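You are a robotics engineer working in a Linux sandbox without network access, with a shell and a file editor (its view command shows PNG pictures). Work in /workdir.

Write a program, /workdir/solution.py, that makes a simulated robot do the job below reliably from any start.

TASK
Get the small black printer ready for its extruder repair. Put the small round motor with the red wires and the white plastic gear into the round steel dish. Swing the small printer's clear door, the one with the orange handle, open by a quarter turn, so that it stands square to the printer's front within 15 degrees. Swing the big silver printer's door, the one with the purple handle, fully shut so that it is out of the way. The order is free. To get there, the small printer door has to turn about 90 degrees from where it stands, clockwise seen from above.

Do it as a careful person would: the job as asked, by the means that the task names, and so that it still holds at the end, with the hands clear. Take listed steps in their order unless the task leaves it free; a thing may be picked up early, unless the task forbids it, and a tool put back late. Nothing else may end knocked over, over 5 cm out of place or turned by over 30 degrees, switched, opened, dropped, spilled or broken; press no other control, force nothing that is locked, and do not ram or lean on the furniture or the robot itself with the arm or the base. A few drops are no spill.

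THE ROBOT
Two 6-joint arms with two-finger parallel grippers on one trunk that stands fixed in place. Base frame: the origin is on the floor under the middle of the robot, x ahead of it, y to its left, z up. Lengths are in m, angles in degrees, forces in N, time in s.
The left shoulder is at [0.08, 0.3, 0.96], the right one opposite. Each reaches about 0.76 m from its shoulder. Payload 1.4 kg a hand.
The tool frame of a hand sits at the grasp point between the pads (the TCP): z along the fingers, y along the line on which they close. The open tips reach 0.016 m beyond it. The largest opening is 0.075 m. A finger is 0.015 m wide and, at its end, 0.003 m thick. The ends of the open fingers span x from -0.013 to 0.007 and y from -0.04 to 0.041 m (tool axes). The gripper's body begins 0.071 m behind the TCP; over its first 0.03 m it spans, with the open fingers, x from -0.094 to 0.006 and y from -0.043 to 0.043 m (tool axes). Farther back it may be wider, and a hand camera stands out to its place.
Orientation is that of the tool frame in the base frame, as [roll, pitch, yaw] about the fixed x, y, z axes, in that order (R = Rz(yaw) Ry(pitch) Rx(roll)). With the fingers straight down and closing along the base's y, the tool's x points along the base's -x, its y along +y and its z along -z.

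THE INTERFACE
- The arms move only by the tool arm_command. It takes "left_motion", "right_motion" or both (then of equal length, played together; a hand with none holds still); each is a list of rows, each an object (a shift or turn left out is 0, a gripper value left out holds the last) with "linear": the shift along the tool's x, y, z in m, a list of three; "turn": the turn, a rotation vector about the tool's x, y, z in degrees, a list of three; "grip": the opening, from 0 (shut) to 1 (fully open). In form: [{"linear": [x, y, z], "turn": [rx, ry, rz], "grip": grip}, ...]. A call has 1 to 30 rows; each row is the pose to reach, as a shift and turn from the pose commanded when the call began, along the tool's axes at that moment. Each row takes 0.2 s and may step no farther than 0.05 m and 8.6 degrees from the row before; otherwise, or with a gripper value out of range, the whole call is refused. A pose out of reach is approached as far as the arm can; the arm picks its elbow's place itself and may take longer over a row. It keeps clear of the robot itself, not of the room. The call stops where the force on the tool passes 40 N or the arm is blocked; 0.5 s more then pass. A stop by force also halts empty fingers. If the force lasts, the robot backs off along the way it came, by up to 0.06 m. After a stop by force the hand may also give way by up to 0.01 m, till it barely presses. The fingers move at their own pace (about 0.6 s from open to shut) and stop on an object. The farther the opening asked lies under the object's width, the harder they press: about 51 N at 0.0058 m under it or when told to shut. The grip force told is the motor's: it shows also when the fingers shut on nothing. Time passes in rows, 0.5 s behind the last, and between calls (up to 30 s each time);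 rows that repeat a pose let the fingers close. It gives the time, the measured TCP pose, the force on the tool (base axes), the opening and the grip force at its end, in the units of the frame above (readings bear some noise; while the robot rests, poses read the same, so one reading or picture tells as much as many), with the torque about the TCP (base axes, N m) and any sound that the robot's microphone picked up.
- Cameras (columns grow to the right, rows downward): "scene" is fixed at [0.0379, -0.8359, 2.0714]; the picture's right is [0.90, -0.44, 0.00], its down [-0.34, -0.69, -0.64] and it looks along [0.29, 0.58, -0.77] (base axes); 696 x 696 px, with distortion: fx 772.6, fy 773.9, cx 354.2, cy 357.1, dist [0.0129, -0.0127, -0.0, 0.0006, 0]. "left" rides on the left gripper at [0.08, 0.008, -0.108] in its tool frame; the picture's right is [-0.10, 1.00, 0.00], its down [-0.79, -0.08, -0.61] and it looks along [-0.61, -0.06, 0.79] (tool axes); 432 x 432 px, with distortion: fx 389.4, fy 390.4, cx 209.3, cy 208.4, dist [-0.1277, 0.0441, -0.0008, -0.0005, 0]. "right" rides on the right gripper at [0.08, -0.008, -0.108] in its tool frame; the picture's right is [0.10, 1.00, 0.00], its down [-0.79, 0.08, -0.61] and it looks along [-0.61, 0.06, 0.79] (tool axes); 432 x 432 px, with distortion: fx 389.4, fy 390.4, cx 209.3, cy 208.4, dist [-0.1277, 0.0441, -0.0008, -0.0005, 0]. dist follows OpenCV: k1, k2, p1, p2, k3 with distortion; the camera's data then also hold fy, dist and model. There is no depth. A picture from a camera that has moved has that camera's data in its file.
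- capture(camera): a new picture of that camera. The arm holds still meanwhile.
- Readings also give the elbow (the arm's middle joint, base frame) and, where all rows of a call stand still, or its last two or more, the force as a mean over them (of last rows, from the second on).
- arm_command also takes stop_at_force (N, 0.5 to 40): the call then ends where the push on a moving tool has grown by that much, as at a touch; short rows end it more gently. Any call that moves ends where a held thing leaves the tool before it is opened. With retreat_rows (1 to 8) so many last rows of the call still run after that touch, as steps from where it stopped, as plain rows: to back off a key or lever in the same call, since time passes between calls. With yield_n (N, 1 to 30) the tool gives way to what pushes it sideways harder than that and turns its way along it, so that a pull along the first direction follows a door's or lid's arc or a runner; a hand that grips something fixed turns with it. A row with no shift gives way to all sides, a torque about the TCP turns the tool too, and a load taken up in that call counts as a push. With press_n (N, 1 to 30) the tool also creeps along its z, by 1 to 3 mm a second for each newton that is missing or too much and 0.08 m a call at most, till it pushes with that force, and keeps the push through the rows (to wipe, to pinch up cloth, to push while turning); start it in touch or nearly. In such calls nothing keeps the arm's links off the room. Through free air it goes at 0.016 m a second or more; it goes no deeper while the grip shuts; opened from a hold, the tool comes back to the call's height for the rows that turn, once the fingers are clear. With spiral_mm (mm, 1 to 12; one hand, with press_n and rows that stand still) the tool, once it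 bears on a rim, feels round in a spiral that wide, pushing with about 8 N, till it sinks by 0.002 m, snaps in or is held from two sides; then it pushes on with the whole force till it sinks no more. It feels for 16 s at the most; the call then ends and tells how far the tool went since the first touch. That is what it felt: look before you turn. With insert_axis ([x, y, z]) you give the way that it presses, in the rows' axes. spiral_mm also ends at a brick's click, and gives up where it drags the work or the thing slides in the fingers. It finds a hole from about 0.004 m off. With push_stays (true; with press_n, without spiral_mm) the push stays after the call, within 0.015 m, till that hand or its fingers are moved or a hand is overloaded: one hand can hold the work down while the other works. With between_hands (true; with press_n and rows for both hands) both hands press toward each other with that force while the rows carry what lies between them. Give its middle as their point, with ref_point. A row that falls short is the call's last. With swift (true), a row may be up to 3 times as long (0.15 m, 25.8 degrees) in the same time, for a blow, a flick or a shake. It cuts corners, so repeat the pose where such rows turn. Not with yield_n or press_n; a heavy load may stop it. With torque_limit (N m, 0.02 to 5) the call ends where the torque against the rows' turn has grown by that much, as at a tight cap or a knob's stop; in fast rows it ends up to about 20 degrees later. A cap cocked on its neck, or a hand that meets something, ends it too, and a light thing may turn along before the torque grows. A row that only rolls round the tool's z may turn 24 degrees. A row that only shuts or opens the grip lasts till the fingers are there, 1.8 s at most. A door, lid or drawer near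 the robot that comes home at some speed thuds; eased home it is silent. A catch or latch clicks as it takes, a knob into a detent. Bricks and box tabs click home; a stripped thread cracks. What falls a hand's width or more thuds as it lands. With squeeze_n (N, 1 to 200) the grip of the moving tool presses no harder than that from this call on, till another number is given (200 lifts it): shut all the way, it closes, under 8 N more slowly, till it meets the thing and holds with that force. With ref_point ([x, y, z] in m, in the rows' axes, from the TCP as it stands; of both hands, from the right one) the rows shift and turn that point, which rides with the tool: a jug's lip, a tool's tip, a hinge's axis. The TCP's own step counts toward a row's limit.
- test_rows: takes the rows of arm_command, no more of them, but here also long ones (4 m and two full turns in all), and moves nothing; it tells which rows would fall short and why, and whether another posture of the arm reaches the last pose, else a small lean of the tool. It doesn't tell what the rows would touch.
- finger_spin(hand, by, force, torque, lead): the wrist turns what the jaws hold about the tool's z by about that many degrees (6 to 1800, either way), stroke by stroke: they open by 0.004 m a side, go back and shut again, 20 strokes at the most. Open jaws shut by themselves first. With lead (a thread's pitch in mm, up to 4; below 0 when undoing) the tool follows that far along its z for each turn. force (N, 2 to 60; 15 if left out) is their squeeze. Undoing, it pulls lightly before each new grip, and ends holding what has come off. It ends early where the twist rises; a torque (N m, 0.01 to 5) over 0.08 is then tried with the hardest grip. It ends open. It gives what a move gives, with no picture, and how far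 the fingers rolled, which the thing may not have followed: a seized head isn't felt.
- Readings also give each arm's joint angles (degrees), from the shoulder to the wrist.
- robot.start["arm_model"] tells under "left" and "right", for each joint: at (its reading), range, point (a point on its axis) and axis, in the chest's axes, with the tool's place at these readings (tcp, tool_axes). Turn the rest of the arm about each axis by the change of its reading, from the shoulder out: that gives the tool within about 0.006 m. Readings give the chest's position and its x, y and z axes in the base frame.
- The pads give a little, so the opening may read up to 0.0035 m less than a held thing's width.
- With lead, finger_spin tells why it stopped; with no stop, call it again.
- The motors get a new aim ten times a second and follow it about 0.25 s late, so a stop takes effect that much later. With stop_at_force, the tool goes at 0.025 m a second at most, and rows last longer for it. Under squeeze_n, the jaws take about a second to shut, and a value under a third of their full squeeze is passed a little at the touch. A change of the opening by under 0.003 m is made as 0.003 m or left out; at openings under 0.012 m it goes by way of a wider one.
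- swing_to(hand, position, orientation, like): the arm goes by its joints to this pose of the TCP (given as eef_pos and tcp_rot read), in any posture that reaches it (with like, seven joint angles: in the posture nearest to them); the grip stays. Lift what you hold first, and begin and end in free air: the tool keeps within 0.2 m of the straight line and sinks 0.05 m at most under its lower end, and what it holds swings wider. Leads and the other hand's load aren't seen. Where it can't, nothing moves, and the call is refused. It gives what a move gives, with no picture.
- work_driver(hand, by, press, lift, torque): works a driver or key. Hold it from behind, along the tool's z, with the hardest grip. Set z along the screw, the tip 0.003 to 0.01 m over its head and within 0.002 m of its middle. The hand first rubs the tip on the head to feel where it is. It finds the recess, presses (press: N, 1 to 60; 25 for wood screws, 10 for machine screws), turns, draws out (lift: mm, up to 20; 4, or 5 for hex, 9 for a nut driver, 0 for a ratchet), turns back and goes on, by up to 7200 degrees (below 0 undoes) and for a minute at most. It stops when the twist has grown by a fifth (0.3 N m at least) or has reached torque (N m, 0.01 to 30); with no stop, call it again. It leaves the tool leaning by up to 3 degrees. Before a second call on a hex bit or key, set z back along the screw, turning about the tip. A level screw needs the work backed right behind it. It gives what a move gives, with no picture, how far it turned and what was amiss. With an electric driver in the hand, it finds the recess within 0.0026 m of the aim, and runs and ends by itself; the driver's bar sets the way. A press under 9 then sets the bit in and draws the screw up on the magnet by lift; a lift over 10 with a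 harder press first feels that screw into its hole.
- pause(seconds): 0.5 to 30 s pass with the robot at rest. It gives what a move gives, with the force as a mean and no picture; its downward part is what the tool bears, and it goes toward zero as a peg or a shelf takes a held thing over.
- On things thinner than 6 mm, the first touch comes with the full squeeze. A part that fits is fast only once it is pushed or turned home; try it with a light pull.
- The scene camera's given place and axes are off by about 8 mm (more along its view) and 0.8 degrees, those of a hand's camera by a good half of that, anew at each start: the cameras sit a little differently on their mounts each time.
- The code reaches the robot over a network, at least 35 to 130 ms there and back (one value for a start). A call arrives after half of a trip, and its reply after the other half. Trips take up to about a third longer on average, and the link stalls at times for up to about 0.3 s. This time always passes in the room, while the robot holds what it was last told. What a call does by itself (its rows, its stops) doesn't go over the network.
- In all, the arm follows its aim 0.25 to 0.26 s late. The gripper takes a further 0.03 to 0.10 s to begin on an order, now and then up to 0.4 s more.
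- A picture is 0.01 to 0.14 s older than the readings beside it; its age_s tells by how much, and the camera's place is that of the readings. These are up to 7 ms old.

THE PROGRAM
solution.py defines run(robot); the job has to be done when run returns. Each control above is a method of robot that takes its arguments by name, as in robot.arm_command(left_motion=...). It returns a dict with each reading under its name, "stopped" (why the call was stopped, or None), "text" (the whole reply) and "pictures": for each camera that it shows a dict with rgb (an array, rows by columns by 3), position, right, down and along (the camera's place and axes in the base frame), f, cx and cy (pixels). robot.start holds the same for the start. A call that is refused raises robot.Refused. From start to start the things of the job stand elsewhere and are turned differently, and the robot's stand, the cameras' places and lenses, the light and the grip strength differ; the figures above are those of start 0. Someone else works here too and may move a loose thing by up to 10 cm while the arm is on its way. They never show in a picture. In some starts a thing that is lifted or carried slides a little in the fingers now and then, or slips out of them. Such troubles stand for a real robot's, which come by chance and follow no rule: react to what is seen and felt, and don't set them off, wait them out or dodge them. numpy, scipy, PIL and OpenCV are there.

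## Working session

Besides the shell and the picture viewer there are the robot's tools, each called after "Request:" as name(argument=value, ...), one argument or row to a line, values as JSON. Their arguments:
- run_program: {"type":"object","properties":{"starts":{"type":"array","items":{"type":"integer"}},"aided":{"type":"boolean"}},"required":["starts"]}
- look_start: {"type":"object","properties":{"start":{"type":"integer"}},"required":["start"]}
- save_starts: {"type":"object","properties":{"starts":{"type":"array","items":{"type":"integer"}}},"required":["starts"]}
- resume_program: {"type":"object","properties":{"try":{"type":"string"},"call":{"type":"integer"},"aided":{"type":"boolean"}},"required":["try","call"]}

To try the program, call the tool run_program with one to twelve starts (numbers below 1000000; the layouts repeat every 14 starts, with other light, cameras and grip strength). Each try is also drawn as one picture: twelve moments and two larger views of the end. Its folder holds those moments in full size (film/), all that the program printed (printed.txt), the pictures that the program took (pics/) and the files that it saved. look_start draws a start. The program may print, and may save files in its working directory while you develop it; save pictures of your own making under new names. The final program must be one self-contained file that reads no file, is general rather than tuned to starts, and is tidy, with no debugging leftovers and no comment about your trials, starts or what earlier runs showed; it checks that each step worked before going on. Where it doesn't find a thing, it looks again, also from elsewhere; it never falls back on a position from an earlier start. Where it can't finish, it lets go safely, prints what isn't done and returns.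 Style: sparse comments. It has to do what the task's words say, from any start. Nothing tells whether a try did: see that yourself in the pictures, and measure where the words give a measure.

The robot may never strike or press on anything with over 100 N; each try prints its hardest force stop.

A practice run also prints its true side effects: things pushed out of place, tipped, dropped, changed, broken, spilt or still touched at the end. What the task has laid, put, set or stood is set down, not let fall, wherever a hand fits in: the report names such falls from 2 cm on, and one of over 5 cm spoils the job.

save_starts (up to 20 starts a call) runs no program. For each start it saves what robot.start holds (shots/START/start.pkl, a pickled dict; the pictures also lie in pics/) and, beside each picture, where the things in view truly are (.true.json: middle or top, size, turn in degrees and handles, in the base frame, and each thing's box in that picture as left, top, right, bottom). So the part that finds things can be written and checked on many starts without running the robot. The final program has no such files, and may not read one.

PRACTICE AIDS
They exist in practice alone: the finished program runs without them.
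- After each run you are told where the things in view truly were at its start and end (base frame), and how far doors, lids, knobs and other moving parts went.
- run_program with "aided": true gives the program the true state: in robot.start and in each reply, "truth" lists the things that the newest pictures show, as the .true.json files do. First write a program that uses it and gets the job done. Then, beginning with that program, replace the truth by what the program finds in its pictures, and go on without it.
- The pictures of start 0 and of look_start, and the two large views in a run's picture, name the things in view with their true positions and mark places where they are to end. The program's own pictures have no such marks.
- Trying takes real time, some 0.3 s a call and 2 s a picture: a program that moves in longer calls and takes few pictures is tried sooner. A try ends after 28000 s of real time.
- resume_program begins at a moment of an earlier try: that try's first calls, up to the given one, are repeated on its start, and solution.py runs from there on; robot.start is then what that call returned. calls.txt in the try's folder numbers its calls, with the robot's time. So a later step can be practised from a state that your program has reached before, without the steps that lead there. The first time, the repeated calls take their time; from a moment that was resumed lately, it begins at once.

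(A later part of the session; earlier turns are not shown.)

```bash
cd /workdir && wc dev/p*.py && cat dev/p1_core.py dev/p3_arm.py
```

```text
  255  1417 11753 dev/p1_core.py
  184  1230  9462 dev/p2_vision.py
   77   385  3480 dev/p3_arm.py
  404  2441 21110 dev/p4_bench.py
  158   985  8014 dev/p5_doors.py
   41   167  1395 dev/p6_run.py
 1119  6625 55214 total
from collections import namedtuple
from itertools import product

import cv2
import numpy as np
from scipy.ndimage import gaussian_filter, map_coordinates
from scipy.optimize import least_squares, minimize
from scipy.spatial.transform import Rotation

UP = np.array([0.0, 0.0, 1.0])
JOINTS = [0, 1, 3, 4, 5, 6]
FULL_GAP = 0.075
TIP = 0.0165
# Edges of one shut finger in the tool frame: its inner face, then its outer side.
FINGER_FACE = np.array([[11.5, 0, -62], [4.7, 0, 15.5], [-7.3, 0, 18.2], [-39.5, 0, -27.2]]) / 1000
FINGER_BACK = np.array([[7.7, 0.8, 11.8], [7.7, 6.3, -15.5], [7.7, 15.7, -37.6]]) / 1000


def unit(v):
    return v / np.linalg.norm(v, axis=-1, keepdims=True)


def spin(degrees):
    return Rotation.from_euler("z", degrees, degrees=True).as_matrix()


def turn(vector):
    return Rotation.from_rotvec(vector, degrees=True).as_matrix()


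def heading(v):
    return np.degrees(np.arctan2(v[1], v[0]))


def wrap(degrees):
    return (degrees + 180) % 360 - 180


def aim(yaw, down):
    """Tool axes with the fingers at that heading, dipped by `down`, closing level."""
    return Rotation.from_euler("ZY", [yaw, down + 90], degrees=True).as_matrix()


def resample(corners, step):
    along = np.r_[0, np.cumsum(np.linalg.norm(np.diff(corners, axis=0), axis=1))]
    at = np.linspace(0, along[-1], int(np.ceil(along[-1] / step)) + 1)
    return np.stack([np.interp(at, along, c) for c in np.transpose(corners)], axis=1)


def sample(image, uv, outside=0.0):
    return map_coordinates(image, [uv[..., 1], uv[..., 0]], order=1, cval=outside)


def climb(score, start, steps, rounds=200):
    """Local maximum of score; steps give the scale of each parameter."""
    start, steps = np.array(start, float), np.array(steps, float)
    simplex = np.vstack([np.zeros(len(start)), np.eye(len(start))])
    found = minimize(lambda x: -score(start + x * steps), simplex[0], method="Nelder-Mead",
                     options={"initial_simplex": simplex, "xatol": 0.03, "fatol": 1e-4, "maxfev": rounds})
    return start + found.x * steps, -found.fun


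class Reading:
    def __init__(self, reply, hand):
        self.p = np.array(reply[hand + "_eef_pos"], float)
        self.R = Rotation.from_euler("xyz", reply[hand + "_tcp_rot"], degrees=True).as_matrix()
        self.q = np.array(reply[hand + "_joint angles"], float)[JOINTS]
        self.gap = reply[hand + "_finger_gap"]
        self.force = np.array(reply[hand + "_contact_force"], float)


class Body:
    """Geometry of one arm, with the joint and camera errors that its pictures reveal."""

    def __init__(self, start, hand):
        model = start["arm_model"][hand]
        axes, origin = np.array(start["chest axes"]).T, np.array(start["chest position"])
        self.rest = np.array(model["at"])[JOINTS]
        self.points = np.array(model["point"])[JOINTS] @ axes.T + origin
        self.axes = unit(np.array(model["axis"])[JOINTS] @ axes.T)
        self.limits = np.array(model["range"], float)[JOINTS].T
        self.tcp, self.tool = axes @ model["tcp"] + origin, axes @ np.array(model["tool_axes"]).T
        self.offsets = np.zeros(6)
        self.mount = np.zeros(3)

    def chain(self, q):
        R, t = np.eye(3), np.zeros(3)
        for point, step in zip(self.points, turn(self.axes * (q - self.rest)[:, None])):
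            R, t = R @ step, t + R @ (point - step @ point)
        return R, t

    def error(self, q, offsets=None):
        """Rigid motion from the pose that is read to the real one."""
        R0, t0 = self.chain(q)
        R1, t1 = self.chain(q + (self.offsets if offsets is None else offsets))
        return R1 @ R0.T, t1 - R1 @ R0.T @ t0

    def real(self, reading, offsets=None):
        R, t = self.error(reading.q, offsets)
        return R @ reading.p + t, R @ reading.R

    def bearing(self, p):
        return heading(p - self.points[0])

    def solve(self, p, R):
        """Joint readings for a real pose, and by how much the arm falls short of it."""
        def miss(q):
            A, t = self.chain(q + self.offsets)
            return np.r_[A @ self.tcp + t - p, 0.2 * Rotation.from_matrix(A @ self.tool @ R.T).as_rotvec()]

        guess = np.r_[self.bearing(p), 30, 90, 30, 90, 0]
        fit = least_squares(miss, guess, bounds=self.limits + [[2], [-2]], x_scale=50, gtol=1e-9, max_nfev=30)
        return fit.x, np.linalg.norm(fit.fun)

    def as_read(self, p, R):
        A, t = self.error(self.solve(p, R)[0])
        return A.T @ (p - t), A.T @ R

    def calibrate(self, views):
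        """Fits the errors and returns the room's points that the views share."""
        pairs = [(i, j, *match(views[i], views[j])) for i in range(len(views)) for j in range(i)]
        pairs = [p for p in pairs if len(p[2]) >= 10]
        self.fit_mount([v for v in views if v.reading.gap > FULL_GAP - 0.002])
        if pairs:
            self.fit_offsets(views, pairs)
        for view in views:
            view.place()
        return np.vstack([np.zeros((0, 3))] + [meet(views[i], views[j], a, b) for i, j, a, b in pairs])

    def fit_mount(self, views):
        """The fingers' outline is the only edge that stays put in all pictures."""
        edges = 0
        for view in views:
            grey = np.log(gaussian_filter(view.rgb.mean(axis=2), 0.7) + 10)
            edges = edges + np.sqrt(np.hypot(*np.gradient(grey)))
        half = np.vstack([resample(FINGER_FACE[1:], 0.0025), resample(FINGER_BACK, 0.002)])
        half[:, 1] += FULL_GAP / 2
        outline, view = np.vstack([half, half * [1, -1, 1]]), views[0]

        def score(image, shift):
            return sample(image, view.pixel((outline - view.eye - shift) @ view.tilt)).mean(axis=-1)

        grid = np.mgrid[-15:16:1.5, -15:16:1.5, -18:19:1.5].reshape(3, -1).T / 1000
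        ridges = gaussian_filter(edges, 2) - gaussian_filter(edges, 8)
        rough = grid[np.argmax(score(ridges, grid[:, None]))]
        edges = gaussian_filter(edges, 1)
        self.mount = climb(lambda shift: score(edges, shift), rough, [0.001] * 3)[0]

    def fit_offsets(self, views, pairs):
        """Joint offsets that make the sight lines to matched features meet."""
        first, second = (np.concatenate([np.full(len(p[2]), p[k]) for p in pairs]) for k in (0, 1))
        rays_a, rays_b = (np.vstack([p[k] for p in pairs]) for k in (2, 3))
        share = np.concatenate([np.full(len(p[2]), min(1, np.sqrt(40 / len(p[2])))) for p in pairs])
        spread = np.r_[0.4, 0.5, 0.7, 3, 3, 3, np.full(3 * len(views), 0.15)]

        def misses(x):
            poses = [self.real(v.reading, x[:6]) for v in views]
            eyes = np.array([p + R @ (v.eye + self.mount) for v, (p, R) in zip(views, poses)])
            axes = turn(x[6:].reshape(-1, 3)) @ np.array([R @ v.tilt for v, (_, R) in zip(views, poses)])
            a = np.einsum("nij,nj->ni", axes[first], rays_a)
            b = np.einsum("nij,nj->ni", axes[second], rays_b)
            base = eyes[second] - eyes[first]
            across_a, across_b = np.cross(base, a), np.cross(base, b)
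            return views[0].f * (across_a * b).sum(1) / np.sqrt((across_a ** 2 + across_b ** 2).sum(1))

        x = np.zeros(len(spread))
        for scale in (8, 4, 2, 1, 0.7, 0.7):
            weight = share / np.sqrt(1 + (misses(x) / scale) ** 2) / max(1, scale)
            x = least_squares(lambda x: np.r_[weight * misses(x), x / spread], x, max_nfev=3).x
        self.offsets = x[:6]


def match(a, b):
    """Sight lines, in each camera's axes, of the features that two views share."""
    (rays_a, marks_a), (rays_b, marks_b) = a.features(), b.features()
    none = np.zeros((0, 3)), np.zeros((0, 3))
    if min(len(rays_a), len(rays_b)) < 10 or np.linalg.norm(a.c - b.c) < 0.03:
        return none
    found = [(m.queryIdx, m.trainIdx) for m, n in cv2.BFMatcher().knnMatch(marks_a, marks_b, k=2)
             if m.distance < 0.75 * n.distance]
    if len(found) < 10:
        return none
    rays_a, rays_b = rays_a[[i for i, _ in found]], rays_b[[j for _, j in found]]
    normal = unit(np.cross(b.c - a.c, rays_a @ a.R.T))
    keep = np.abs((normal * (rays_b @ b.R.T)).sum(1)) < 0.06
    rays_a, rays_b = rays_a[keep], rays_b[keep]
    if len(rays_a) < 10:
        return none
    inliers = cv2.findEssentialMat(rays_a[:, :2] / rays_a[:, 2:], rays_b[:, :2] / rays_b[:, 2:],
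                                   np.eye(3), cv2.RANSAC, 0.999, 1 / a.f)[1]
    return none if inliers is None else (rays_a[inliers.ravel() > 0], rays_b[inliers.ravel() > 0])


def meet(a, b, rays_a, rays_b):
    rays_a, rays_b = rays_a @ a.R.T, rays_b @ b.R.T
    normal = np.cross(rays_a, rays_b)
    far = (np.cross(b.c - a.c, rays_b) * normal).sum(axis=1) / ((normal ** 2).sum(axis=1) + 1e-9)
    return (a.c + far[:, None] * rays_a)[np.linalg.norm(normal, axis=1) > 0.12]


class View:
    """A picture of a hand camera, placed in the base frame."""

    def __init__(self, picture, reading, body):
        self.rgb = np.asarray(picture["rgb"])[..., :3].astype(np.float32)
        self.reading, self.body, self.cache = reading, body, {}
        self.f = picture["f"]
        self.scale = np.array([self.f, picture.get("fy", self.f)])
        self.centre = np.array([picture["cx"], picture["cy"]])
        self.dist = np.array(picture.get("dist", np.zeros(5)), float)
        axes = np.array([picture["right"], picture["down"], picture["along"]]).T
        self.tilt = Rotation.from_matrix(reading.R.T @ axes).as_matrix()
        self.eye = reading.R.T @ (np.array(picture["position"]) - reading.p)
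        self.place()

    def place(self):
        p, R = self.body.real(self.reading)
        self.c, self.R = p + R @ (self.eye + self.body.mount), R @ self.tilt
        self.clear = self.free_of_hand()

    def pixel(self, points):
        k1, k2, p1, p2, k3 = self.dist
        xy = np.clip(points[..., :2] / np.maximum(points[..., 2:], 1e-3), -1.2, 1.2)
        x, y = xy[..., 0], xy[..., 1]
        r = x * x + y * y
        bend = np.stack([2 * p1 * x * y + p2 * (r + 2 * x * x), p1 * (r + 2 * y * y) + 2 * p2 * x * y], -1)
        return (xy * (1 + r * (k1 + r * (k2 + r * k3)))[..., None] + bend) * self.scale + self.centre

    def project(self, points):
        return self.pixel((points - self.c) @ self.R)

    def sight(self, uv):
        K = np.array([[self.scale[0], 0, self.centre[0]], [0, self.scale[1], self.centre[1]], [0, 0, 1]])
        xy = cv2.undistortPoints(np.array(uv, float).reshape(-1, 1, 2), K, self.dist).reshape(-1, 2)
        return unit(np.c_[xy, np.ones(len(xy))])

    def free_of_hand(self):
        hand = np.zeros(self.rgb.shape[:2], np.uint8)
        finger = np.vstack([FINGER_FACE, FINGER_BACK, [[0.01, 0.032, -0.066], [-0.07, 0.03, -0.066]]])
        finger[:, 1] += self.reading.gap / 2
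        palm = np.array([[x, y, -0.062] for x in (0.004, -0.09) for y in (-0.055, 0.055)])
        for part in (finger, finger * [1, -1, 1], palm):
            uv = self.pixel((part - self.eye - self.body.mount) @ self.tilt)
            cv2.fillConvexPoly(hand, cv2.convexHull(np.round(uv).astype(np.int32)), 1)
        return 1 - cv2.dilate(hand, np.ones((5, 5))).astype(np.float32)

    def features(self):
        if "features" not in self.cache:
            grey = (255 * (self.rgb.mean(axis=2) / 255) ** 0.6).astype(np.uint8)
            room = cv2.erode(self.clear, np.ones((11, 11))).astype(np.uint8)
            grey, room = (cv2.resize(a, None, fx=2, fy=2) for a in (grey, room))
            points, marks = cv2.SIFT_create(1500, contrastThreshold=0.015).detectAndCompute(grey, room)
            uv = np.array([p.pt for p in points]).reshape(-1, 2) / 2 - 0.375
            self.cache["features"] = (self.sight(uv) if len(uv) else uv), marks
        return self.cache["features"]


class Setback(Exception):
    """A step did not go as planned."""


class Arm:
    """Moves one hand between real poses, given as a place, a heading and a dip."""

    def __init__(self, robot, hand):
        self.robot, self.hand, self.body = robot, hand, Body(robot.start, hand)
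        self.now = Reading(robot.start, hand)
        self.sent = self.now.p, self.now.R
        self.yaw, self.down = heading(-self.now.R[:, 0]), 90
        self.lag, self.text = np.zeros(3), ""

    @property
    def place(self):
        return self.body.real(self.now)[0]

    def rows(self, poses):
        p0, R0 = self.sent
        return [{"linear": (R0.T @ (p - p0)).tolist(),
                 "turn": Rotation.from_matrix(R0.T @ R).as_rotvec(degrees=True).tolist()} for p, R in poses]

    def play(self, poses, gap=None, **options):
        for first in range(0, len(poses), 30):
            part = poses[first:first + 30]
            rows = [row if gap is None else dict(row, grip=min(1.0, gap / FULL_GAP)) for row in self.rows(part)]
            try:
                reply = self.robot.arm_command(**{self.hand + "_motion": rows}, **options)
            except self.robot.Refused as refusal:
                raise Setback(f"a move of the {self.hand} arm was refused: {refusal}")
            self.now, self.text, self.sent = Reading(reply, self.hand), reply["text"], part[-1]
            if reply["stopped"]:
                self.sent, self.lag = (self.now.p, self.now.R), np.zeros(3)
                raise Setback(f"the {self.hand} arm was stopped: {reply['stopped']}")

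    def move(self, place, yaw=None, down=None, gap=None, step=0.04, exact=False):
        """With `exact`, it makes up for what friction and sag took from the move before."""
        yaw, down = self.yaw if yaw is None else yaw, self.down if down is None else down
        place, trim = np.array(place, float), self.lag * exact
        if abs(yaw - self.yaw) > 120:
            self.move((self.place + place) / 2, (self.yaw + yaw) / 2, (self.down + down) / 2, gap, step)
        (p0, R0), (p1, R1) = self.sent, self.body.as_read(place, aim(yaw, down))
        shift, twist = p1 + trim - p0, Rotation.from_matrix(R0.T @ R1).as_rotvec(degrees=True)
        count = int(max(np.linalg.norm(shift) / step, np.linalg.norm(twist) / 7)) + 1
        self.yaw, self.down = yaw, down
        self.play([(p0 + shift * k, R0 @ turn(twist * k)) for k in np.arange(1, count + 1) / count], gap)
        self.lag = np.clip(place + trim - self.place, -0.012, 0.012)
        return np.linalg.norm(place - self.place)

    def follow(self, places, yaws):
        self.yaw = yaws[-1]
        self.play([self.body.as_read(place, aim(yaw, self.down)) for place, yaw in zip(places, yaws)])

    def relax(self):
        self.play([(self.now.p, self.now.R)])
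        self.lag = np.zeros(3)

    def reaches(self, places, yaw, down):
        R = aim(yaw, down)
        if any(self.body.solve(p, R)[1] > 0.001 for p in places):
            return False
        rows = self.rows([self.body.as_read(p, R) for p in places])
        return "fall short" not in self.robot.test_rows(**{self.hand + "_motion": rows})["text"]

    def grip(self, gap, **options):
        self.play([self.sent] * 2, gap, **options)
        return self.now.gap

    def look(self):
        return View(self.robot.capture(camera=self.hand)["pictures"][self.hand], self.now, self.body)

    def look_from(self, pose):
        self.move(*pose)
        return self.look()
```

```bash
cd /workdir && cat dev/p2_vision.py dev/p6_run.py dev/debug.py dev/mk.sh dev/show.sh dev/off.py
```

```text
def evidence(view, kind, blur):
    """How strongly each pixel shows brightness or one of the colours."""
    key = kind, round(2 * blur) / 2
    if kind not in view.cache:
        r, g, b = np.moveaxis(cv2.GaussianBlur(view.rgb, (0, 0), 0.5), 2, 0)
        if kind == "light":
            view.cache[kind] = np.sqrt((r + g + b) / 3 + 5) / 4
        elif kind == "edge":
            view.cache[kind] = 2 * np.tanh(6 * np.hypot(*np.gradient(evidence(view, "light", 0.5))))
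        elif kind == "contour":
            # The slope's doubled angle, as a complex number: it reads the same whichever side is brighter.
            slope = np.tensordot([1j, 1], np.gradient(evidence(view, "light", 0.5)), 1)
            view.cache[kind] = 2 * slope ** 2 / (np.abs(slope) ** 2 + 0.0025)
        elif kind == "red":
            view.cache[kind] = np.clip(5 * (r - g - 0.5 * np.abs(g - b)) / (r + 25) - 0.3, 0, 1.5)
        elif kind == "blue":
            view.cache[kind] = np.clip(4 * np.minimum(b - r, 3 * (g - r)) / (b + 25) - 0.7, 0, 1.5)
        elif kind == "orange":
            view.cache[kind] = np.clip(3 * np.minimum(r - b, 3 * (r - g)) / (r + 120), 0, 1.5)
        else:
            view.cache[kind] = np.clip(4 * np.minimum(b - g, 6 * (r - g) + 0.3 * b) / (b + 60), 0, 1.5)
    if key not in view.cache:
        view.cache[key] = gaussian_filter(view.cache[kind], max(key[1], 0.3))
    return view.cache[key]


def circle(radius, height=0.0, count=36):
    angles = np.linspace(0, 2 * np.pi, count, endpoint=False)
    return np.c_[radius * np.cos(angles), radius * np.sin(angles), np.full(count, height)]


def border(points, kind, weight, depth=(0, 0, 0)):
    """The closed edge of a plate; depth is half of the plate's thickness."""
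    n = len(points)
    along = np.roll(points, -1, axis=0) - np.roll(points, 1, axis=0)
    return (points, along, points - points.mean(axis=0), np.tile(depth, (n, 1)),
            np.zeros(n), np.full(n, kind), np.full(n, weight / n))


def tube(corners, radius, kind, weight, step=0.003):
    line = resample(np.array(corners, float), step)
    along, n = np.gradient(line, axis=0), 2 * len(line)
    return (np.vstack([line, line]), np.vstack([along, -along]), np.zeros((n, 3)), np.zeros((n, 3)),
            np.full(n, radius), np.full(n, kind), np.full(n, weight / n))


def seam(radius, height, step=0.006):
    ring = circle(radius, height, 60)
    return tube(np.vstack([ring, ring[:1]]), 0.0003, "edge", 1, step)


class Shape:
    """Edges of a rigid thing; each is brighter or more coloured on its inner side."""

    def __init__(self, *strands):
        self.points, along, self.outward, self.depth, self.radius, self.kind, weight = (
            np.concatenate(column) for column in zip(*strands))
        self.along, self.weight = unit(along), weight / weight.sum()
        self.kinds = {kind: self.kind == kind for kind in np.unique(self.kind)}

    def score(self, view, place, R, width, shifts=np.zeros((1, 3))):
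        """Mean contrast across the edges that are in view, for each shift of the place."""
        pixel = np.linalg.norm(place - view.c) / view.f
        width = max(width, 1.3 * pixel)
        normal = np.cross(self.along, unit(self.points + (place - view.c) @ R))
        length = np.linalg.norm(normal, axis=1)
        out = (normal * self.outward).sum(axis=1) / length
        normal /= np.where(out < 0, -length, length)[:, None]
        reach = self.radius + np.abs((normal * self.depth).sum(axis=1))
        inner, outer = (view.project((self.points + normal * k[:, None]) @ R.T + place + shifts[:, None])
                        for k in (reach - np.minimum(width, reach + np.abs(out)), reach + width))
        seen = sample(view.clear, inner) * sample(view.clear, outer) * self.weight
        contrast = np.zeros(seen.shape)
        for kind, part in self.kinds.items():
            image = evidence(view, kind, 0.45 * width / pixel)
            a, b = inner[:, part], outer[:, part]
            if kind == "contour":
                contrast[:, part] = (sample(image, (a + b) / 2) * (unit(a - b) @ [1, -1j]) ** 2).real
            else:
                contrast[:, part] = sample(image, a) - sample(image, b)
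        # A tube seen end-on proves nothing either way.
        proof = 0.35 + np.where(self.radius > 0.001, length, 1) * (np.tanh(1.5 * contrast) - 0.35)
        return (seen * proof).sum(axis=1) / (0.7 * seen.sum(axis=1) + 0.3)


class Sighting(namedtuple("Sighting", "place R score", defaults=[0])):
    @property
    def yaw(self):
        return heading(self.R[:, 0])


def ranked(sightings):
    return sorted(filter(None, sightings), key=lambda s: -s.score)


def best_of(sightings):
    return next(iter(ranked(sightings)), None)


def rough_fit(shape, views, guess, reach, depths=(0.0,), step=0.004):
    """Best place on a grid round the guess."""
    ticks = np.arange(-reach, reach + step / 2, step)
    shifts = np.stack(np.meshgrid(ticks, ticks, depths), -1).reshape(-1, 3)
    scores = np.mean([shape.score(view, guess.place, guess.R, 0.8 * step, shifts) for view in views], axis=0)
    return Sighting(guess.place + shifts[scores.argmax()], guess.R, scores.max())


def fine_fit(shape, views, guess, slack, widths=(0.0025, 0.0012), turns=UP[None]):
    """Refines a pose, turning it about the given axes; along the line of sight it may stray by about `slack`."""
    ray = unit(guess.place - views[-1].c)
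    side = unit(np.cross(ray, UP + [0.01, 0, 0]))
    axes, x = np.array([side, np.cross(ray, side), ray]), np.zeros(3 + len(turns))

    def pose(x):
        return guess.place + x[:3] @ axes, turn(x[3:] @ turns) @ guess.R

    for width in widths:
        def score(x):
            return np.mean([shape.score(view, *pose(x), width)[0] for view in views]) - 0.01 * (x[2] / slack) ** 2
        steps = [width, width, min(slack, 4 * width)] + [2500 * width] * len(turns)
        x, value = climb(score, x, steps, 40 * len(x))
    return Sighting(*pose(x), value)


def narrow_down(shape, views, fits, count, widths, slack, turns=UP[None]):
    """Refines ever fewer of the best fits ever more finely."""
    for width in widths:
        fits = ranked(fine_fit(shape, views, fit, slack, [width], turns) for fit in ranked(fits)[:count])
        count = count // 3
    return fits


def blobs(view, kind, radius, level, count):
    """Places on a level plane where the picture shows a patch of about that radius."""
    step = radius / 5
    ticks = np.arange(-0.45, 0.45, step)
    plane = np.stack(np.meshgrid(view.c[0] + ticks, view.c[1] + ticks, [level]), -1)[:, :, 0]
    uv = view.project(plane)
    seen = sample(view.clear, uv) * ((plane - view.c) @ view.R[:, 2] > 0.05)
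    shown = sample(evidence(view, kind, 1), uv) * seen
    inner, outer = (gaussian_filter(shown, s) / (gaussian_filter(seen, s) + 0.01) for s in (3, 6))
    patch = (inner - outer) * (gaussian_filter(seen, 3) > 0.3)
    peaks = (patch == cv2.dilate(patch, np.ones((7, 7)))) & (patch > 0)
    return plane[peaks][np.argsort(-patch[peaks])[:count]]


def handle_shape(colour, height, leg, bend, radius):
    """An upright bow handle about its bar's middle; x points away from the door."""
    arc = circle(bend, count=16)[:5] + [-bend, height / 2 - bend, 0]
    top = np.vstack([arc, [-leg, height / 2, 0]])[:, [0, 2, 1]]
    return Shape(tube(np.vstack([(top * [1, 1, -1])[::-1], top]), radius, colour, 1))


def plate(corners, height):
    corners = np.vstack([corners, corners[:1]])
    return resample(np.c_[corners, np.full(len(corners), height)], 3)[:-1] / 1000


# The motor's origin is the middle of its back, the gear's that of its disc; z runs along their shafts.
HALF_FLANGE = np.array([[23.4, 1.5], [20.4, 5.2], [9.4, 13.3], [4.2, 15.7], [0, 16.2],
                        [-4.2, 15.7], [-9.4, 13.3], [-20.4, 5.2], [-23.4, 1.5]])
FLANGE = plate(np.vstack([HALF_FLANGE, -HALF_FLANGE]), 14) @ spin(20).T
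PLUG = plate(np.array([[-47.8, 11], [-35.2, 11], [-35.2, 22.2], [-47.8, 22.2]]), 5)
WIRES = [np.c_[wire, np.full(len(wire), 1.5)] / 1000 for wire in (
    [(-40, 10), (-36.6, 0.7), (-28.4, -9.5), (-20.2, -16.7), (-15.7, -18.3)],
    [(-20.2, -1.3), (-28.4, 10), (-34, 25.3)],
    [(13, 21.2), (12, 29.4), (7.9, 37.2), (-0.3, 42.1)])]
RIM_RADIUS, RIM_HEIGHT, FLOOR_RADIUS, FLOOR_HEIGHT = 0.0555, 0.031, 0.0468, 0.009

DISH = Shape(border(circle(RIM_RADIUS, RIM_HEIGHT, 60), "light", 1),
             seam(RIM_RADIUS, RIM_HEIGHT), seam(FLOOR_RADIUS, FLOOR_HEIGHT))
MOTOR = Shape(border(FLANGE, "light", 3), border(PLUG, "light", 1),
              *(tube(wire, 0.0026, "red", len(wire) / 5) for wire in WIRES))
GEAR = Shape(border(circle(0.012), "light", 3, UP * 0.0015), tube([UP * 0.012, UP * 0.0245], 0.0031, "light", 1))
STICK = Shape(tube([UP * 0.05, UP * 0.093], 0.0125, "blue", 2), tube([UP * 0.005, UP * 0.035], 0.012, "light", 1))
# The flange's shine counts for less where the motor is tipped or lies on steel.
FALLEN_MOTOR = Shape(border(FLANGE[::2], "light", 1),
                     tube([[-0.046, 0.0166, 0.0025], [-0.037, 0.0166, 0.0025]], 0.004, "light", 1, 0.004),
                     tube([[-0.0415, 0.013, 0.0025], [-0.0415, 0.02, 0.0025]], 0.004, "light", 1, 0.004),
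                     *(tube(wire, 0.0026, "red", len(wire) / 4, 0.005) for wire in WIRES))
GEAR_ON_STEEL = Shape(*(border(circle(0.012), kind, 3, UP * 0.0015) for kind in ("light", "contour")),
                      tube([UP * 0.008, UP * 0.0245], 0.0031, "contour", 1))


def persist(failure, tries, step, *arguments):
    """Repeats a step until it tells that its goal is met; else prints what isn't done."""
    reason = "it did not hold"
    for _ in range(tries):
        try:
            if step(*arguments):
                return True
        except Setback as setback:
            reason = setback
            log('SETBACK', setback)
    print(f"Not done: {failure} ({reason}).")
    return False


def withdraw(arm, place, down):
    arm.move(place, 0, down)
    return True


def run(robot):
    left, right = Arm(robot, "left"), Arm(robot, "right")
    mover = Mover(left)

    def stow(part):
        done = persist(f"the {part.name} is not seen to lie in the dish", 8, mover.stow, part)
        persist(f"the {part.name} is not put back", 2, mover.put_back)
        return done

    motor_stowed = stow(THE_MOTOR)
    stow(THE_GEAR)
    if motor_stowed:
        mover.doubt(THE_MOTOR)
        stow(THE_MOTOR)

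    persist("the small printer's door does not stand square", 6, Swing(left, SMALL_DOOR).open_square)
    persist("the left hand is not clear", 2, withdraw, left, (0.31, 0.34, 1.0), 60)
    persist("the right hand is not raised", 2, withdraw, right, (0.32, -0.3, 0.95), 70)
    persist("the big printer's door is not shut", 5, Swing(right, BIG_DOOR).shut)
    persist("the right hand is not clear", 2, withdraw, right, (0.35, -0.3, 1.0), 60)


import pickle as _pk, time as _time
np.set_printoptions(precision=1, suppress=True, linewidth=200)
def log(*a):
    with open('log.txt', 'a') as f: print(*a, file=f)
Sighting.__repr__ = lambda s: '<%.1f %.1f %.1f yaw %.0f tilt %.0f s%.2f>' % (*(s.place * 1000), s.yaw, np.degrees(np.arccos(np.clip(s.R[2, 2], -1, 1))), s.score)
class Spy:
    def __init__(s, robot):
        s.r = robot; s.start = robot.start; s.Refused = robot.Refused; s.n = 0; s.last = robot.start; s.calls = 0; s.truth = {t['name']: t for t in robot.start.get('truth', [])}
    def __getattr__(s, k):
        s.calls += 1
        return getattr(s.r, k)
    def capture(s, camera):
        s.calls += 1
        c = s.r.capture(camera=camera); c['read'] = s.last
        s.truth.update({t['name']: t for t in c.get('truth', [])})
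        _pk.dump(c, open(f'cap_{s.n:03d}.pkl', 'wb')); log(f'   [{s.calls}] cap {s.n} {camera}'); s.n += 1
        return c
    def arm_command(s, **k):
        s.calls += 1
        s.last = s.r.arm_command(**k); return s.last
_play = Arm.play
def _logged(self, poses, grip=None, **o):
    try: _play(self, poses, grip, **o)
    finally: _note(self, poses)
def _note(self, poses):
    r = self.robot.last
    extra = [l for l in r['text'].split('\n') if l and not l.startswith(('left', 'right', 'chest', 't:', 'stopped'))]
    log(f"   [{self.robot.calls}] {self.hand[0]} t{r['t']:.1f} n{len(poses)} at", self.place * 1000, 'lag', (self.now.p - poses[-1][0]) * 1000, Rotation.from_matrix(self.now.R @ poses[-1][1].T).as_rotvec(degrees=True), f'yaw {self.yaw:.0f} dn {self.down:.0f} F', self.now.force, f'gap {self.now.gap*1000:.1f}', r['stopped'] or '', *extra)
Arm.play = _logged
_run = run
def run(robot):
    t0 = _time.time()
    _run(Spy(robot)); log('real time', round(_time.time() - t0))
#!/bin/sh
# mk.sh final | mk.sh debug | mk.sh <test file>
cd /workdir
case $1 in
final) cat dev/p[0-9]_*.py | grep -v '^ *log(' > solution.py;;
debug) cat dev/p[0-9]_*.py dev/debug.py > solution.py;;
*) cat dev/p[0-9]_*.py $1 dev/debug.py > solution.py;;
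esac
python3 -m py_compile solution.py
#!/bin/sh
# compact log: show.sh rundir [from] [to]
sed -e 's/array(//g; s/np.float64//g; s/  */ /g' /workdir/runs/$1/log.txt | sed -n "${2:-1},${3:-\$}p" | cut -c1-${W:-200}
import glob,pickle,sys,os,time
def log(*a): pass
for f in sorted(glob.glob('/workdir/dev/p[0-%s]_*.py'%os.environ.get('UPTO','9'))): exec(compile(open(f).read(),f,'exec'))
np.set_printoptions(precision=1,suppress=True,linewidth=190)
from PIL import Image
def loadviews(d,hand):
    st=pickle.load(open('/workdir/shots/0/start.pkl','rb'))
    B=Body(st,hand); V=[]
    for f in sorted(glob.glob(d+'/cap_[0-9]*.pkl')):
        c=pickle.load(open(f,'rb'))
        if hand in c['pictures']:
            v=View(c['pictures'][hand],Reading(c['read'],hand),B); v.truth={t['name']:t for t in c.get('truth',[])}; v.name=f; V.append(v)
    return B,V
def truth(d):
    import json
    s=int(d.split('start')[1].split('_')[0])%14
    return {t['name']:t for t in json.load(open(f'/workdir/shots/{s}/pics/000_scene.true.json'))['things']}
def calibrated(d,hand,n):
    key=f'/workdir/tmp/cal_{d.replace("/","_")}_{hand}_{n}.pkl'; B,V=loadviews(d,hand)
    if os.path.exists(key): B.offsets,B.mount=pickle.load(open(key,'rb'))
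    else: B.calibrate(V[:n]); pickle.dump((B.offsets,B.mount),open(key,'wb'))
    for v in V: v.place()
    return B,V
def crop(v,sh,p,y,half,size=200,txt=''):
    u=v.project(p); s=half*v.f/np.linalg.norm(v.c-p); k=size/2/s
    M=np.array([[k,0,size/2-u[0]*k],[0,k,size/2-u[1]*k]])
    a=cv2.warpAffine(v.rgb,M,(size,size),flags=cv2.INTER_CUBIC).clip(0,255).astype(np.uint8)
    if sh is not None:
        for q in v.project(sh.points@y.T+p): cv2.circle(a,tuple(np.round(M@np.r_[q,1]).astype(int)),0,(0,255,0),-1)
    cv2.putText(a,txt,(2,12),0,0.45,(255,255,0)); return a
def sheet(ims,cols,out='/workdir/tmp/a.png'):
    ims=ims+[0*ims[0]]*(-len(ims)%cols); Image.fromarray(np.vstack([np.hstack(ims[i:i+cols]) for i in range(0,len(ims),cols)])).save(out)

Sighting.__repr__ = lambda s: '<%.1f %.1f %.1f yaw %.0f tilt %.0f s%.2f>' % (*(s.place * 1000), s.yaw, np.degrees(np.arccos(np.clip(s.R[2, 2], -1, 1))), s.score)
```

```bash
cd /workdir && cat dev/p4_bench.py
```

```text
# A thing shows as a patch of some colour, radius and height, with its origin within `spread` of it.
# `lumps` are balls that fill it; it lies on its `hull`, in one of the attitudes `rests`.
Thing = namedtuple("Thing", "name shape sure patch spread lumps hull rests", defaults=[np.zeros((1, 3)), [np.eye(3)]])
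# A held part's hull and outline in the tool frame, the fingers' gap, and the tool's pose where it took the part.
Hold = namedtuple("Hold", "part hull outline gap origin")

HEADINGS = [spin(yaw) for yaw in range(0, 360, 15)]
THE_DISH = Thing("dish", DISH, 0.36, ("light", 0.055, 0.02), 0.04, [])
THE_STICK = Thing("glue stick", STICK, 0.55, ("blue", 0.016, 0.075), 0.028, [(UP * 0.084, 0.014)])
THE_MOTOR = Thing("motor", MOTOR, 0.42, ("red", 0.035, 0), 0.032,
                  [(UP * 0.002, 0.0185), ((0.017, 0.006, 0.011), 0.006), ((-0.017, -0.006, 0.011), 0.006),
                   ((-0.0415, 0.0165, 0.01), 0.008)],
                  np.vstack([circle(0.018), circle(0.018, 0.014), PLUG, PLUG * [1, 1, 0], UP * 0.021]), HEADINGS)
THE_GEAR = Thing("gear", GEAR, 0.7, ("light", 0.012, 0.01), 0.016, [(UP * 0, 0.012), (UP * 0.02, 0.006)],
                 np.vstack([circle(0.012, -0.0015), circle(0.012, 0.0015), circle(0.0025, 0.0245, 8)]),
                 [R @ turn([0, 112, 0]) for R in HEADINGS])
THINGS = THE_DISH, THE_STICK, THE_MOTOR, THE_GEAR
FALLEN = {"motor": THE_MOTOR._replace(shape=FALLEN_MOTOR, sure=0.37, spread=0.024,
                                      rests=Rotation.random(3000, random_state=0).as_matrix()),
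          "gear": THE_GEAR._replace(sure=0.6, rests=THE_GEAR.rests + [np.eye(3)])}
ON_STEEL = {"motor": THE_MOTOR._replace(shape=FALLEN_MOTOR, sure=0.33),
            "gear": FALLEN["gear"]._replace(shape=GEAR_ON_STEEL, sure=0.43)}
SQUEEZE = {"motor": 30, "gear": 15}
# Directions in each part that the fingers should close across, longer where it matters more.
ACROSS = {"motor": np.array([10 * UP, 4 * spin(20)[:, 0]]), "gear": np.array([4.3 * UP])}
SURVEY = [((0.26, 0.42, 0.98), 30, 100), ((0.26, 0.38, 0.98), -20, 100), ((0.26, 0.30, 0.98), 40, 100),
          ((0.30, 0.22, 0.94), -40, 90), ((0.38, 0.14, 0.98), -5, 90), ((0.38, 0.18, 0.94), -60, 90)]
WIDER = [((0.34, 0.10, 0.94), -35, 90), ((0.36, 0.30, 0.98), 0, 90), ((0.26, 0.26, 0.94), 30, 110),
         ((0.26, 0.38, 0.98), 60, 100), ((0.26, 0.46, 0.94), 0, 110), ((0.36, 0.42, 0.96), 20, 90)]
TRAVEL = 0.15
IN_DISH = 0.012


def hand_points(gap):
    """Points on the fingers, the gripper's body and the camera, in the tool frame."""
    finger = np.vstack([resample(FINGER_FACE, 0.005), resample(FINGER_BACK, 0.005),
                        resample(FINGER_FACE[2:] + [[0, 0.003, 0], [0, 0.012, 0]], 0.005)]) + [0, gap / 2, 0]
    body = np.mgrid[-94:7:10, -50:51:10, -66:-65].reshape(3, -1).T / 1000
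    camera = np.mgrid[20:101:10, -25:26:10, -90:-89].reshape(3, -1).T / 1000
    return np.vstack([finger, finger * [1, -1, 1], body, camera])


def level_distance(a, b):
    return np.linalg.norm((a - b)[..., :2], axis=-1)


def has_tumbled(thing, seen):
    return abs(np.arccos(np.clip(seen.R[2, 2], -1, 1)) - np.arccos(thing.rests[0][2, 2])) > 0.2


def is_white_disc(view, seen):
    """A bright strip runs on past the disc's ends, and a washer or a key has no plain back."""
    def shades(points):
        return sample(evidence(view, "light", 0.5), view.project(seen.place + points))

    ray = unit(seen.place - view.c)
    ends = np.outer([-1, 1], unit(np.cross(ray, seen.R[:, 2])))
    back = shades(np.vstack([circle(r, count=10) for r in (0.002, 0.005, 0.008)]) @ seen.R.T)
    return (shades(0.016 * ends) < 0.82 * shades(0.008 * ends)).all() and (
        ray @ seen.R[:, 2] < 0.2 or back.min() > 0.78 * back.max())


def pinch_point(part, seen):
    """Where to pinch a part, and its width there."""
    if part is THE_MOTOR:
        return seen.place + 0.007 * seen.R[:, 2], 0.0365
    return (seen.place + 0.016 * seen.R[:, 2], 0.008) if seen.R[2, 2] > 0.9 else (seen.place, 0.024)


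class Bench:
    """Keeps track of the loose things on the bench."""

    def __init__(self, arm):
        self.arm, self.level = arm, None
        self.known, self.left_at = {}, {}

    def survey(self):
        views = []
        for poses in (SURVEY, WIDER):
            views += [self.arm.look_from(pose) for pose in poses]
            heights = self.arm.body.calibrate(views)[:, 2]
            heights = heights[(heights > 0.5) & (heights < 0.88)]
            log('calib', self.arm.body.offsets, self.arm.body.mount * 1000, len(heights))
            if len(heights) >= 40:
                break
        else:
            raise Setback("the bench shows too little to measure it")
        self.level = heights[np.argmax((np.abs(heights[:, None] - heights) < 0.006).sum(axis=1))]
        dishes = ranked(self.search(THE_DISH, view, 0.03) for view in views)
        log('level', self.level, dishes)
        if dishes:
            self.level = np.median([dish.place[2] for dish in dishes])
        for thing in THINGS:
            self.known[thing.name] = best_of(self.search(thing, view) for view in views)
            log(thing.name, self.known[thing.name])

    def over(self, place, height):
        return np.r_[place[:2], self.level + height]

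    def in_dish(self, place):
        dish = self.known.get("dish")
        return bool(dish) and level_distance(place, dish.place) < FLOOR_RADIUS

    def ground(self, thing, place):
        return self.level + IN_DISH * (thing.name in FALLEN and self.in_dish(place))

    def lying(self, thing, spot, R):
        return Sighting(np.r_[spot[:2], self.ground(thing, spot) - (thing.hull @ R[2]).min()], R)

    def patches(self, thing, view):
        colour, radius, height = thing.patch
        return [p for p in blobs(view, colour, radius, self.level + height, int(0.25 / radius))
                if 0.1 < level_distance(p, self.arm.body.points[0]) < 0.6]

    def sift(self, thing, view, spot, reach, depths=(0.0,)):
        return best_of(rough_fit(thing.shape, [view], self.lying(thing, spot, R), reach, depths) for R in thing.rests)

    def search(self, thing, view, slack=0.004):
        """The best match anywhere in the picture and within the arm's working range."""
        rough = ranked(self.sift(thing, view, spot, thing.spread) for spot in self.patches(thing, view))
        fits = [fine_fit(thing.shape, [view], guess, slack) for guess in rough[:3]]
        return best_of(s for s in fits if s.score > thing.sure and (thing is not THE_GEAR or is_white_disc(view, s)))

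    def recheck(self, thing, view, before, slack, reach=0.024):
        """The best match near an earlier sighting."""
        depths = np.linspace(-slack, slack, 5) if thing is THE_DISH else (0.0,)
        if has_tumbled(thing, before):
            thing = FALLEN[thing.name]._replace(rests=[before.R])
        seen = fine_fit(thing.shape, [view], self.sift(thing, view, before.place, reach, depths), slack)
        log('recheck', thing.name, seen)
        return seen if seen.score > thing.sure - 0.1 else None

    def rise(self):
        if self.arm.place[2] < self.level + TRAVEL - 0.02:
            self.arm.move(self.over(self.arm.place, TRAVEL))

    def look_at(self, spot):
        """Pictures of a spot from up to three sides."""
        self.rise()
        poses = []
        for swing in (0, -45, 45, -20, 20):
            yaw = self.arm.body.bearing(spot) + swing
            ways = [(self.over(spot, TRAVEL) - spin(yaw) @ [back, 0, 0], yaw, down)
                    for back, down in ((0.03, 90), (-0.03, 110), (0.1, 80))]
            poses += [next((way for way in ways if self.arm.reaches([way[0]], *way[1:])), None)]
            if sum(map(bool, poses)) == 3:
                break
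        return [self.arm.look_from(pose) for pose in sorted(filter(None, poses), key=lambda pose: pose[1])]

    def study(self, part, spot):
        """Finds a part near a spot, however it has landed there."""
        views = self.look_at(spot)
        if not views:
            return None
        dish = self.known["dish"]
        seen = dish and best_of(self.recheck(THE_DISH, view, dish, 0.008) for view in views)
        if seen or self.in_dish(spot):
            self.place_dish(seen)
        found = self.seek_in_dish(part, views) if seen else None
        if not found or found.score < ON_STEEL[part.name].sure + 0.1:
            found = best_of([found, self.seek_fallen(part, views, spot)])
        return found

    def seek_in_dish(self, part, views):
        def room(seen):
            return self.room(part.hull @ seen.R.T + seen.place, part, True)

        thing = ON_STEEL[part.name]
        spots = np.mgrid[-36:37:9, -36:37:9, 0:1].reshape(3, -1).T / 1000 + self.known["dish"].place
        guesses = [self.lying(part, spot, R) for spot in spots if self.in_dish(spot) for R in thing.rests]
        fits = [rough_fit(thing.shape, views, guess, 0.003, step=0.003) for guess in guesses if room(guess) > -0.006]
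        fits = narrow_down(thing.shape, views, fits, 27, (0.002, 0.0012), 0.004)
        log('study in dish', part.name, [(s, round(room(s) * 1000)) for s in fits[:1]])
        return best_of(s for s in fits if s.score > thing.sure and room(s) > -0.003)

    def seek_fallen(self, part, views, spot):
        thing = FALLEN[part.name]
        shape, (colour, radius, _) = thing.shape, thing.patch
        middle, step = shape.points[shape.kinds[colour]].mean(axis=0), max(0.004, radius / 4.4)
        spots = []
        for view in views:
            near = [p for p in self.patches(thing, view) if level_distance(p, spot) < 0.12][:2]
            spots += [p for p in near if all(level_distance(p, other) > thing.spread / 2 for other in spots)]
        fits = [rough_fit(shape, views, self.lying(thing, p - R @ middle, R), thing.spread, step=step)
                for p in spots for R in thing.rests]
        turns = np.eye(3) if part is THE_MOTOR else UP[None]
        fits = narrow_down(shape, views, fits, 54, (0.6 * step, 0.0025, 0.0012), 0.02, turns)
        log('study fallen', part.name, len(spots), fits[:1])
        return best_of(s for s in fits if s.score > thing.sure)

    def place_dish(self, seen):
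        """Tells whether the dish has stayed in place; if not, what lay in it has to be found anew."""
        before = self.known["dish"]
        stayed = seen and level_distance(seen.place, before.place) < 0.015
        for name in FALLEN:
            part = self.known[name]
            if part and self.in_dish(part.place):
                self.known[name] = part._replace(place=part.place + seen.place - before.place) if stayed else None
                if not stayed:
                    self.left_at[name] = (seen or before).place
        self.known["dish"] = seen
        return stayed

    def doubt(self, part):
        if self.known[part.name]:
            self.left_at[part.name], self.known[part.name] = self.known[part.name].place, None

    def look_round(self, thing):
        self.rise()
        here = self.arm.place
        for pose in sorted(SURVEY + WIDER, key=lambda p: level_distance(p[0] + spin(p[1]) @ [0.08, 0, 0], here)):
            seen = self.search(thing, self.arm.look_from(pose))
            log('look round', thing.name, seen)
            if seen:
                return seen

    def find(self, thing):
        """Where the thing is known to be; else it is sought where it was left, then all round, then in the dish."""
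        name = thing.name
        seen, spot = self.known[name], self.left_at.pop(name, None)
        if not seen and spot is not None:
            seen = self.study(thing, spot)
        seen = seen or self.look_round(thing)
        if not seen and name in FALLEN:
            seen = self.study(thing, self.find(THE_DISH).place)
        if not seen:
            raise Setback(f"the {name} is not to be seen")
        self.known[name] = seen
        return seen

    def room(self, points, part, inside=False):
        """By how much points that come down from above miss all but the part, on their side of the dish's wall."""
        gaps = [np.ones(points.shape[:-1])]
        for thing in THINGS:
            seen = self.known[thing.name]
            if seen and thing is not part:
                for centre, radius in thing.lumps:
                    centre = seen.place + seen.R @ centre
                    gaps.append(np.maximum(level_distance(points, centre), points[..., 2] - centre[2]) - radius)
        dish = self.known["dish"]
        if dish:
            radius, height = level_distance(points, dish.place), points[..., 2] - dish.place[2]
            wall = np.interp(height, [FLOOR_HEIGHT, RIM_HEIGHT], [FLOOR_RADIUS, RIM_RADIUS - 0.002])
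            gaps.append(np.maximum(wall - radius if inside else radius - RIM_RADIUS - 0.002, height - RIM_HEIGHT))
        return np.min(gaps, axis=(0, -1))


class Mover(Bench):
    """Moves the parts into the dish."""

    hold = None

    def pinch_place(self, part, seen, yaw, down):
        point = pinch_point(part, seen)[0]
        tips = max(self.ground(part, point) + 0.0035, point[2] - 0.009)
        return np.r_[point[:2], tips + 0.006 + 0.002 * (down > 90)] - aim(yaw, down) @ [-0.002, 0, TIP - 0.006]

    def grasp_cost(self, part, seen, yaw, down):
        """Low where the fingers close squarely on the part and keep clear of its neighbours."""
        R, width = aim(yaw, down), pinch_point(part, seen)[1]
        hand = hand_points(width + 0.02) @ R.T + self.pinch_place(part, seen, yaw, down)
        room = self.room(hand, part, self.in_dish(seen.place))
        return ((ACROSS[part.name] @ seen.R.T @ R[:, 1]) ** 2).sum() + (max(0, 0.015 - room) / 0.005) ** 2

    def grasp_pose(self, part, seen):
        bearing = self.arm.body.bearing(seen.place)
        choices = [(self.grasp_cost(part, seen, bearing + swing, down) + abs(down - 90) / 8 + (swing / 100) ** 2,
                    bearing + swing, down) for swing in range(-110, 111, 5) for down in (80, 90, 105, 120)]
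        for cost, yaw, down in sorted(choice for choice in choices if choice[0] < min(choices)[0] + 12):
            target = self.pinch_place(part, seen, yaw, down)
            if self.arm.reaches([self.over(target, TRAVEL), self.over(target, 0.09), target], yaw, down):
                log('grasp', part.name, round(cost, 1), round(yaw), down)
                return yaw, down
        raise Setback(f"the {part.name} is out of reach")

    def pick(self, part):
        arm, seen = self.arm, self.find(part)
        yaw, down = self.grasp_pose(part, seen)
        width, cost = pinch_point(part, seen)[1], self.grasp_cost(part, seen, yaw, down)
        self.rise()
        self.doubt(part)
        arm.move(self.over(self.pinch_place(part, seen, yaw, down), TRAVEL), yaw, down, width + 0.02)
        for height in (0.07, 0.03):
            arm.move(self.pinch_place(part, seen, yaw, down) + UP * height, step=0.025, exact=height < 0.05)
            view = arm.look()
            now = self.recheck(part, view, seen, 0.008 if part is THE_MOTOR else 0.002)
            if not now or level_distance(now.place, seen.place) > 0.02 or (
                    self.grasp_cost(part, now, yaw, down) > cost + 4):
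                self.known[part.name] = now or self.search(part, view)
                raise Setback(f"the {part.name} is not where it was")
            if part is THE_MOTOR:
                self.level += 0.5 * (now.place[2] - 0.001 - self.lying(part, now.place, now.R).place[2])
            seen = now
        target = self.pinch_place(part, seen, yaw, down)
        arm.move(target + UP * 0.012, step=0.012, exact=True)
        if arm.move(target, step=0.012, exact=True) > 0.003:
            arm.move(target, exact=True)
        log('miss', (arm.place - target) * 1000)
        gap = arm.grip(0, squeeze_n=SQUEEZE[part.name])
        if gap < 0.002 or abs(gap - width - 0.001) > 0.01:
            arm.grip(width + 0.02)
            raise Setback(f"the fingers missed the {part.name}")
        R = aim(yaw, down)
        centred = seen.place - R[:, 1] * ((pinch_point(part, seen)[0] - arm.place) @ R[:, 1])
        hull, outline = ((points @ seen.R.T + centred - arm.place) @ R for points in (part.hull, part.shape.points))
        self.hold = Hold(part, hull, np.vstack([hull, outline]), gap, (arm.place, yaw, down))

    def set_down_poses(self, attitudes):
        """Tool poses that lay the held part on the dish's floor, the roomiest and flattest first."""
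        hold, motor = self.hold, self.known["motor"]
        spots = np.mgrid[-36:37:3, -36:37:3, 0:1].reshape(3, -1).T / 1000 + self.known["dish"].place + UP * IN_DISH
        hand = hand_points(hold.gap + 0.012)
        choices = []
        for yaw, down in attitudes:
            R = aim(yaw, down)
            height = -min((hold.hull @ R[2]).min(), (hand @ R[2]).min())
            places = spots + UP * height
            outline = hold.outline @ R.T + places[:, None]
            merit = self.room(np.hstack([outline, hand @ R.T + places[:, None]]), hold.part, True)
            if motor:
                wires = np.vstack(WIRES) @ motor.R.T + motor.place
                merit += 0.3 * np.minimum(level_distance(outline[:, ::4, None], wires).min(axis=(1, 2)), 0.006)
            merit -= height + (hold.hull @ R[2]).mean()
            merit -= 0.00002 * abs(yaw - self.arm.yaw) + 0.0002 * abs(down - hold.origin[2])
            choices.append((merit.max(), (places[merit.argmax()], yaw, down)))
        log('spots', [(round(c[0] * 1000), round(c[1][1]), c[1][2]) for c in choices])
        return [pose for _, pose in sorted(choices, key=lambda choice: -choice[0])]

    def carry(self, place, yaw, down):
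        """Takes the held part to above a pose, as low as the things on the way allow."""
        arm, points = self.arm, np.vstack([self.hold.hull, hand_points(self.hold.gap)])
        way = np.linspace([*arm.place[:2], self.level, arm.yaw, arm.down], [*place[:2], self.level, yaw, down], 12)
        swept = np.vstack([points @ aim(*pose[3:]).T + pose[:3] for pose in way])
        height = RIM_HEIGHT + 0.011 + self.level - swept[:, 2].min()
        while height < TRAVEL and self.room(swept + UP * height, self.hold.part) < 0.007:
            height += 0.015
        if arm.place[2] < self.level + height - 0.008:
            arm.move(self.over(arm.place, height), step=0.015)
            if arm.place[2] < self.level + height - 0.003:
                arm.move(self.over(arm.place, height), exact=True)
            self.check_hold()
        arm.move(self.over(place, height), yaw, down, step=0.025, exact=True)
        self.check_hold()

    def check_hold(self):
        if self.arm.now.gap < 0.002:
            raise Setback(f"the {self.hold.part.name} slipped out")

    def lower(self, place):
        for height in (0.024, 0.01, 0):
            self.arm.move(place + UP * height, step=0.012, exact=True)
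        log('miss', (self.arm.place - place) * 1000)
        self.check_hold()
        self.let_go(place)

    def let_go(self, spot):
        self.left_at[self.hold.part.name], self.hold = spot, None
        self.arm.grip(self.arm.now.gap + 0.012)
        self.arm.move(self.arm.place + UP * 0.04, step=0.015)
        self.rise()
        self.arm.grip(FULL_GAP)

    def put(self):
        arm, hold = self.arm, self.hold
        for part in (THE_MOTOR, THE_GEAR):
            if part is not hold.part and part.name in self.left_at:
                self.find(part)
        dish = self.find(THE_DISH)
        bearing, down = arm.body.bearing(dish.place), hold.origin[2]
        attitudes = [(yaw, dip) for yaw in arm.yaw + np.arange(-180, 181, 20) if abs(yaw - bearing) < 105
                     for dip in (down - 30, down - 15, down, down + 15, down + 30) if 75 <= dip <= 120]
        for place, yaw, down in self.set_down_poses(attitudes):
            if arm.reaches([place + UP * 0.035, place], yaw, down):
                break
        else:
            raise Setback("the dish is out of reach")
        self.carry(place, yaw, down)
        view = arm.look()
        seen = self.recheck(THE_DISH, view, dish, 0.008) or self.recheck(THE_DISH, view, dish, 0.004, 0.12)
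        if not self.place_dish(seen):
            raise Setback("the dish is not where it was")
        self.lower(self.set_down_poses([(yaw, down)])[0][0])

    def stow(self, part):
        """Tells whether the part lies in the dish; if not, moves it there."""
        if self.level is None:
            self.survey()
        if self.hold and self.arm.grip(0) < 0.002:
            back = self.hold.origin[0] - self.arm.place
            self.let_go(self.arm.place + back * min(0.5, 0.05 / (np.linalg.norm(back) + 1e-3)))
        if not self.hold:
            seen, dish = self.find(part), self.find(THE_DISH)
            if level_distance(part.hull @ seen.R.T + seen.place, dish.place).max() < RIM_RADIUS + 0.002:
                return True
            self.pick(part)
        self.put()

    def put_back(self):
        if self.hold:
            self.carry(*self.hold.origin)
            self.lower(self.hold.origin[0])
        return True
```

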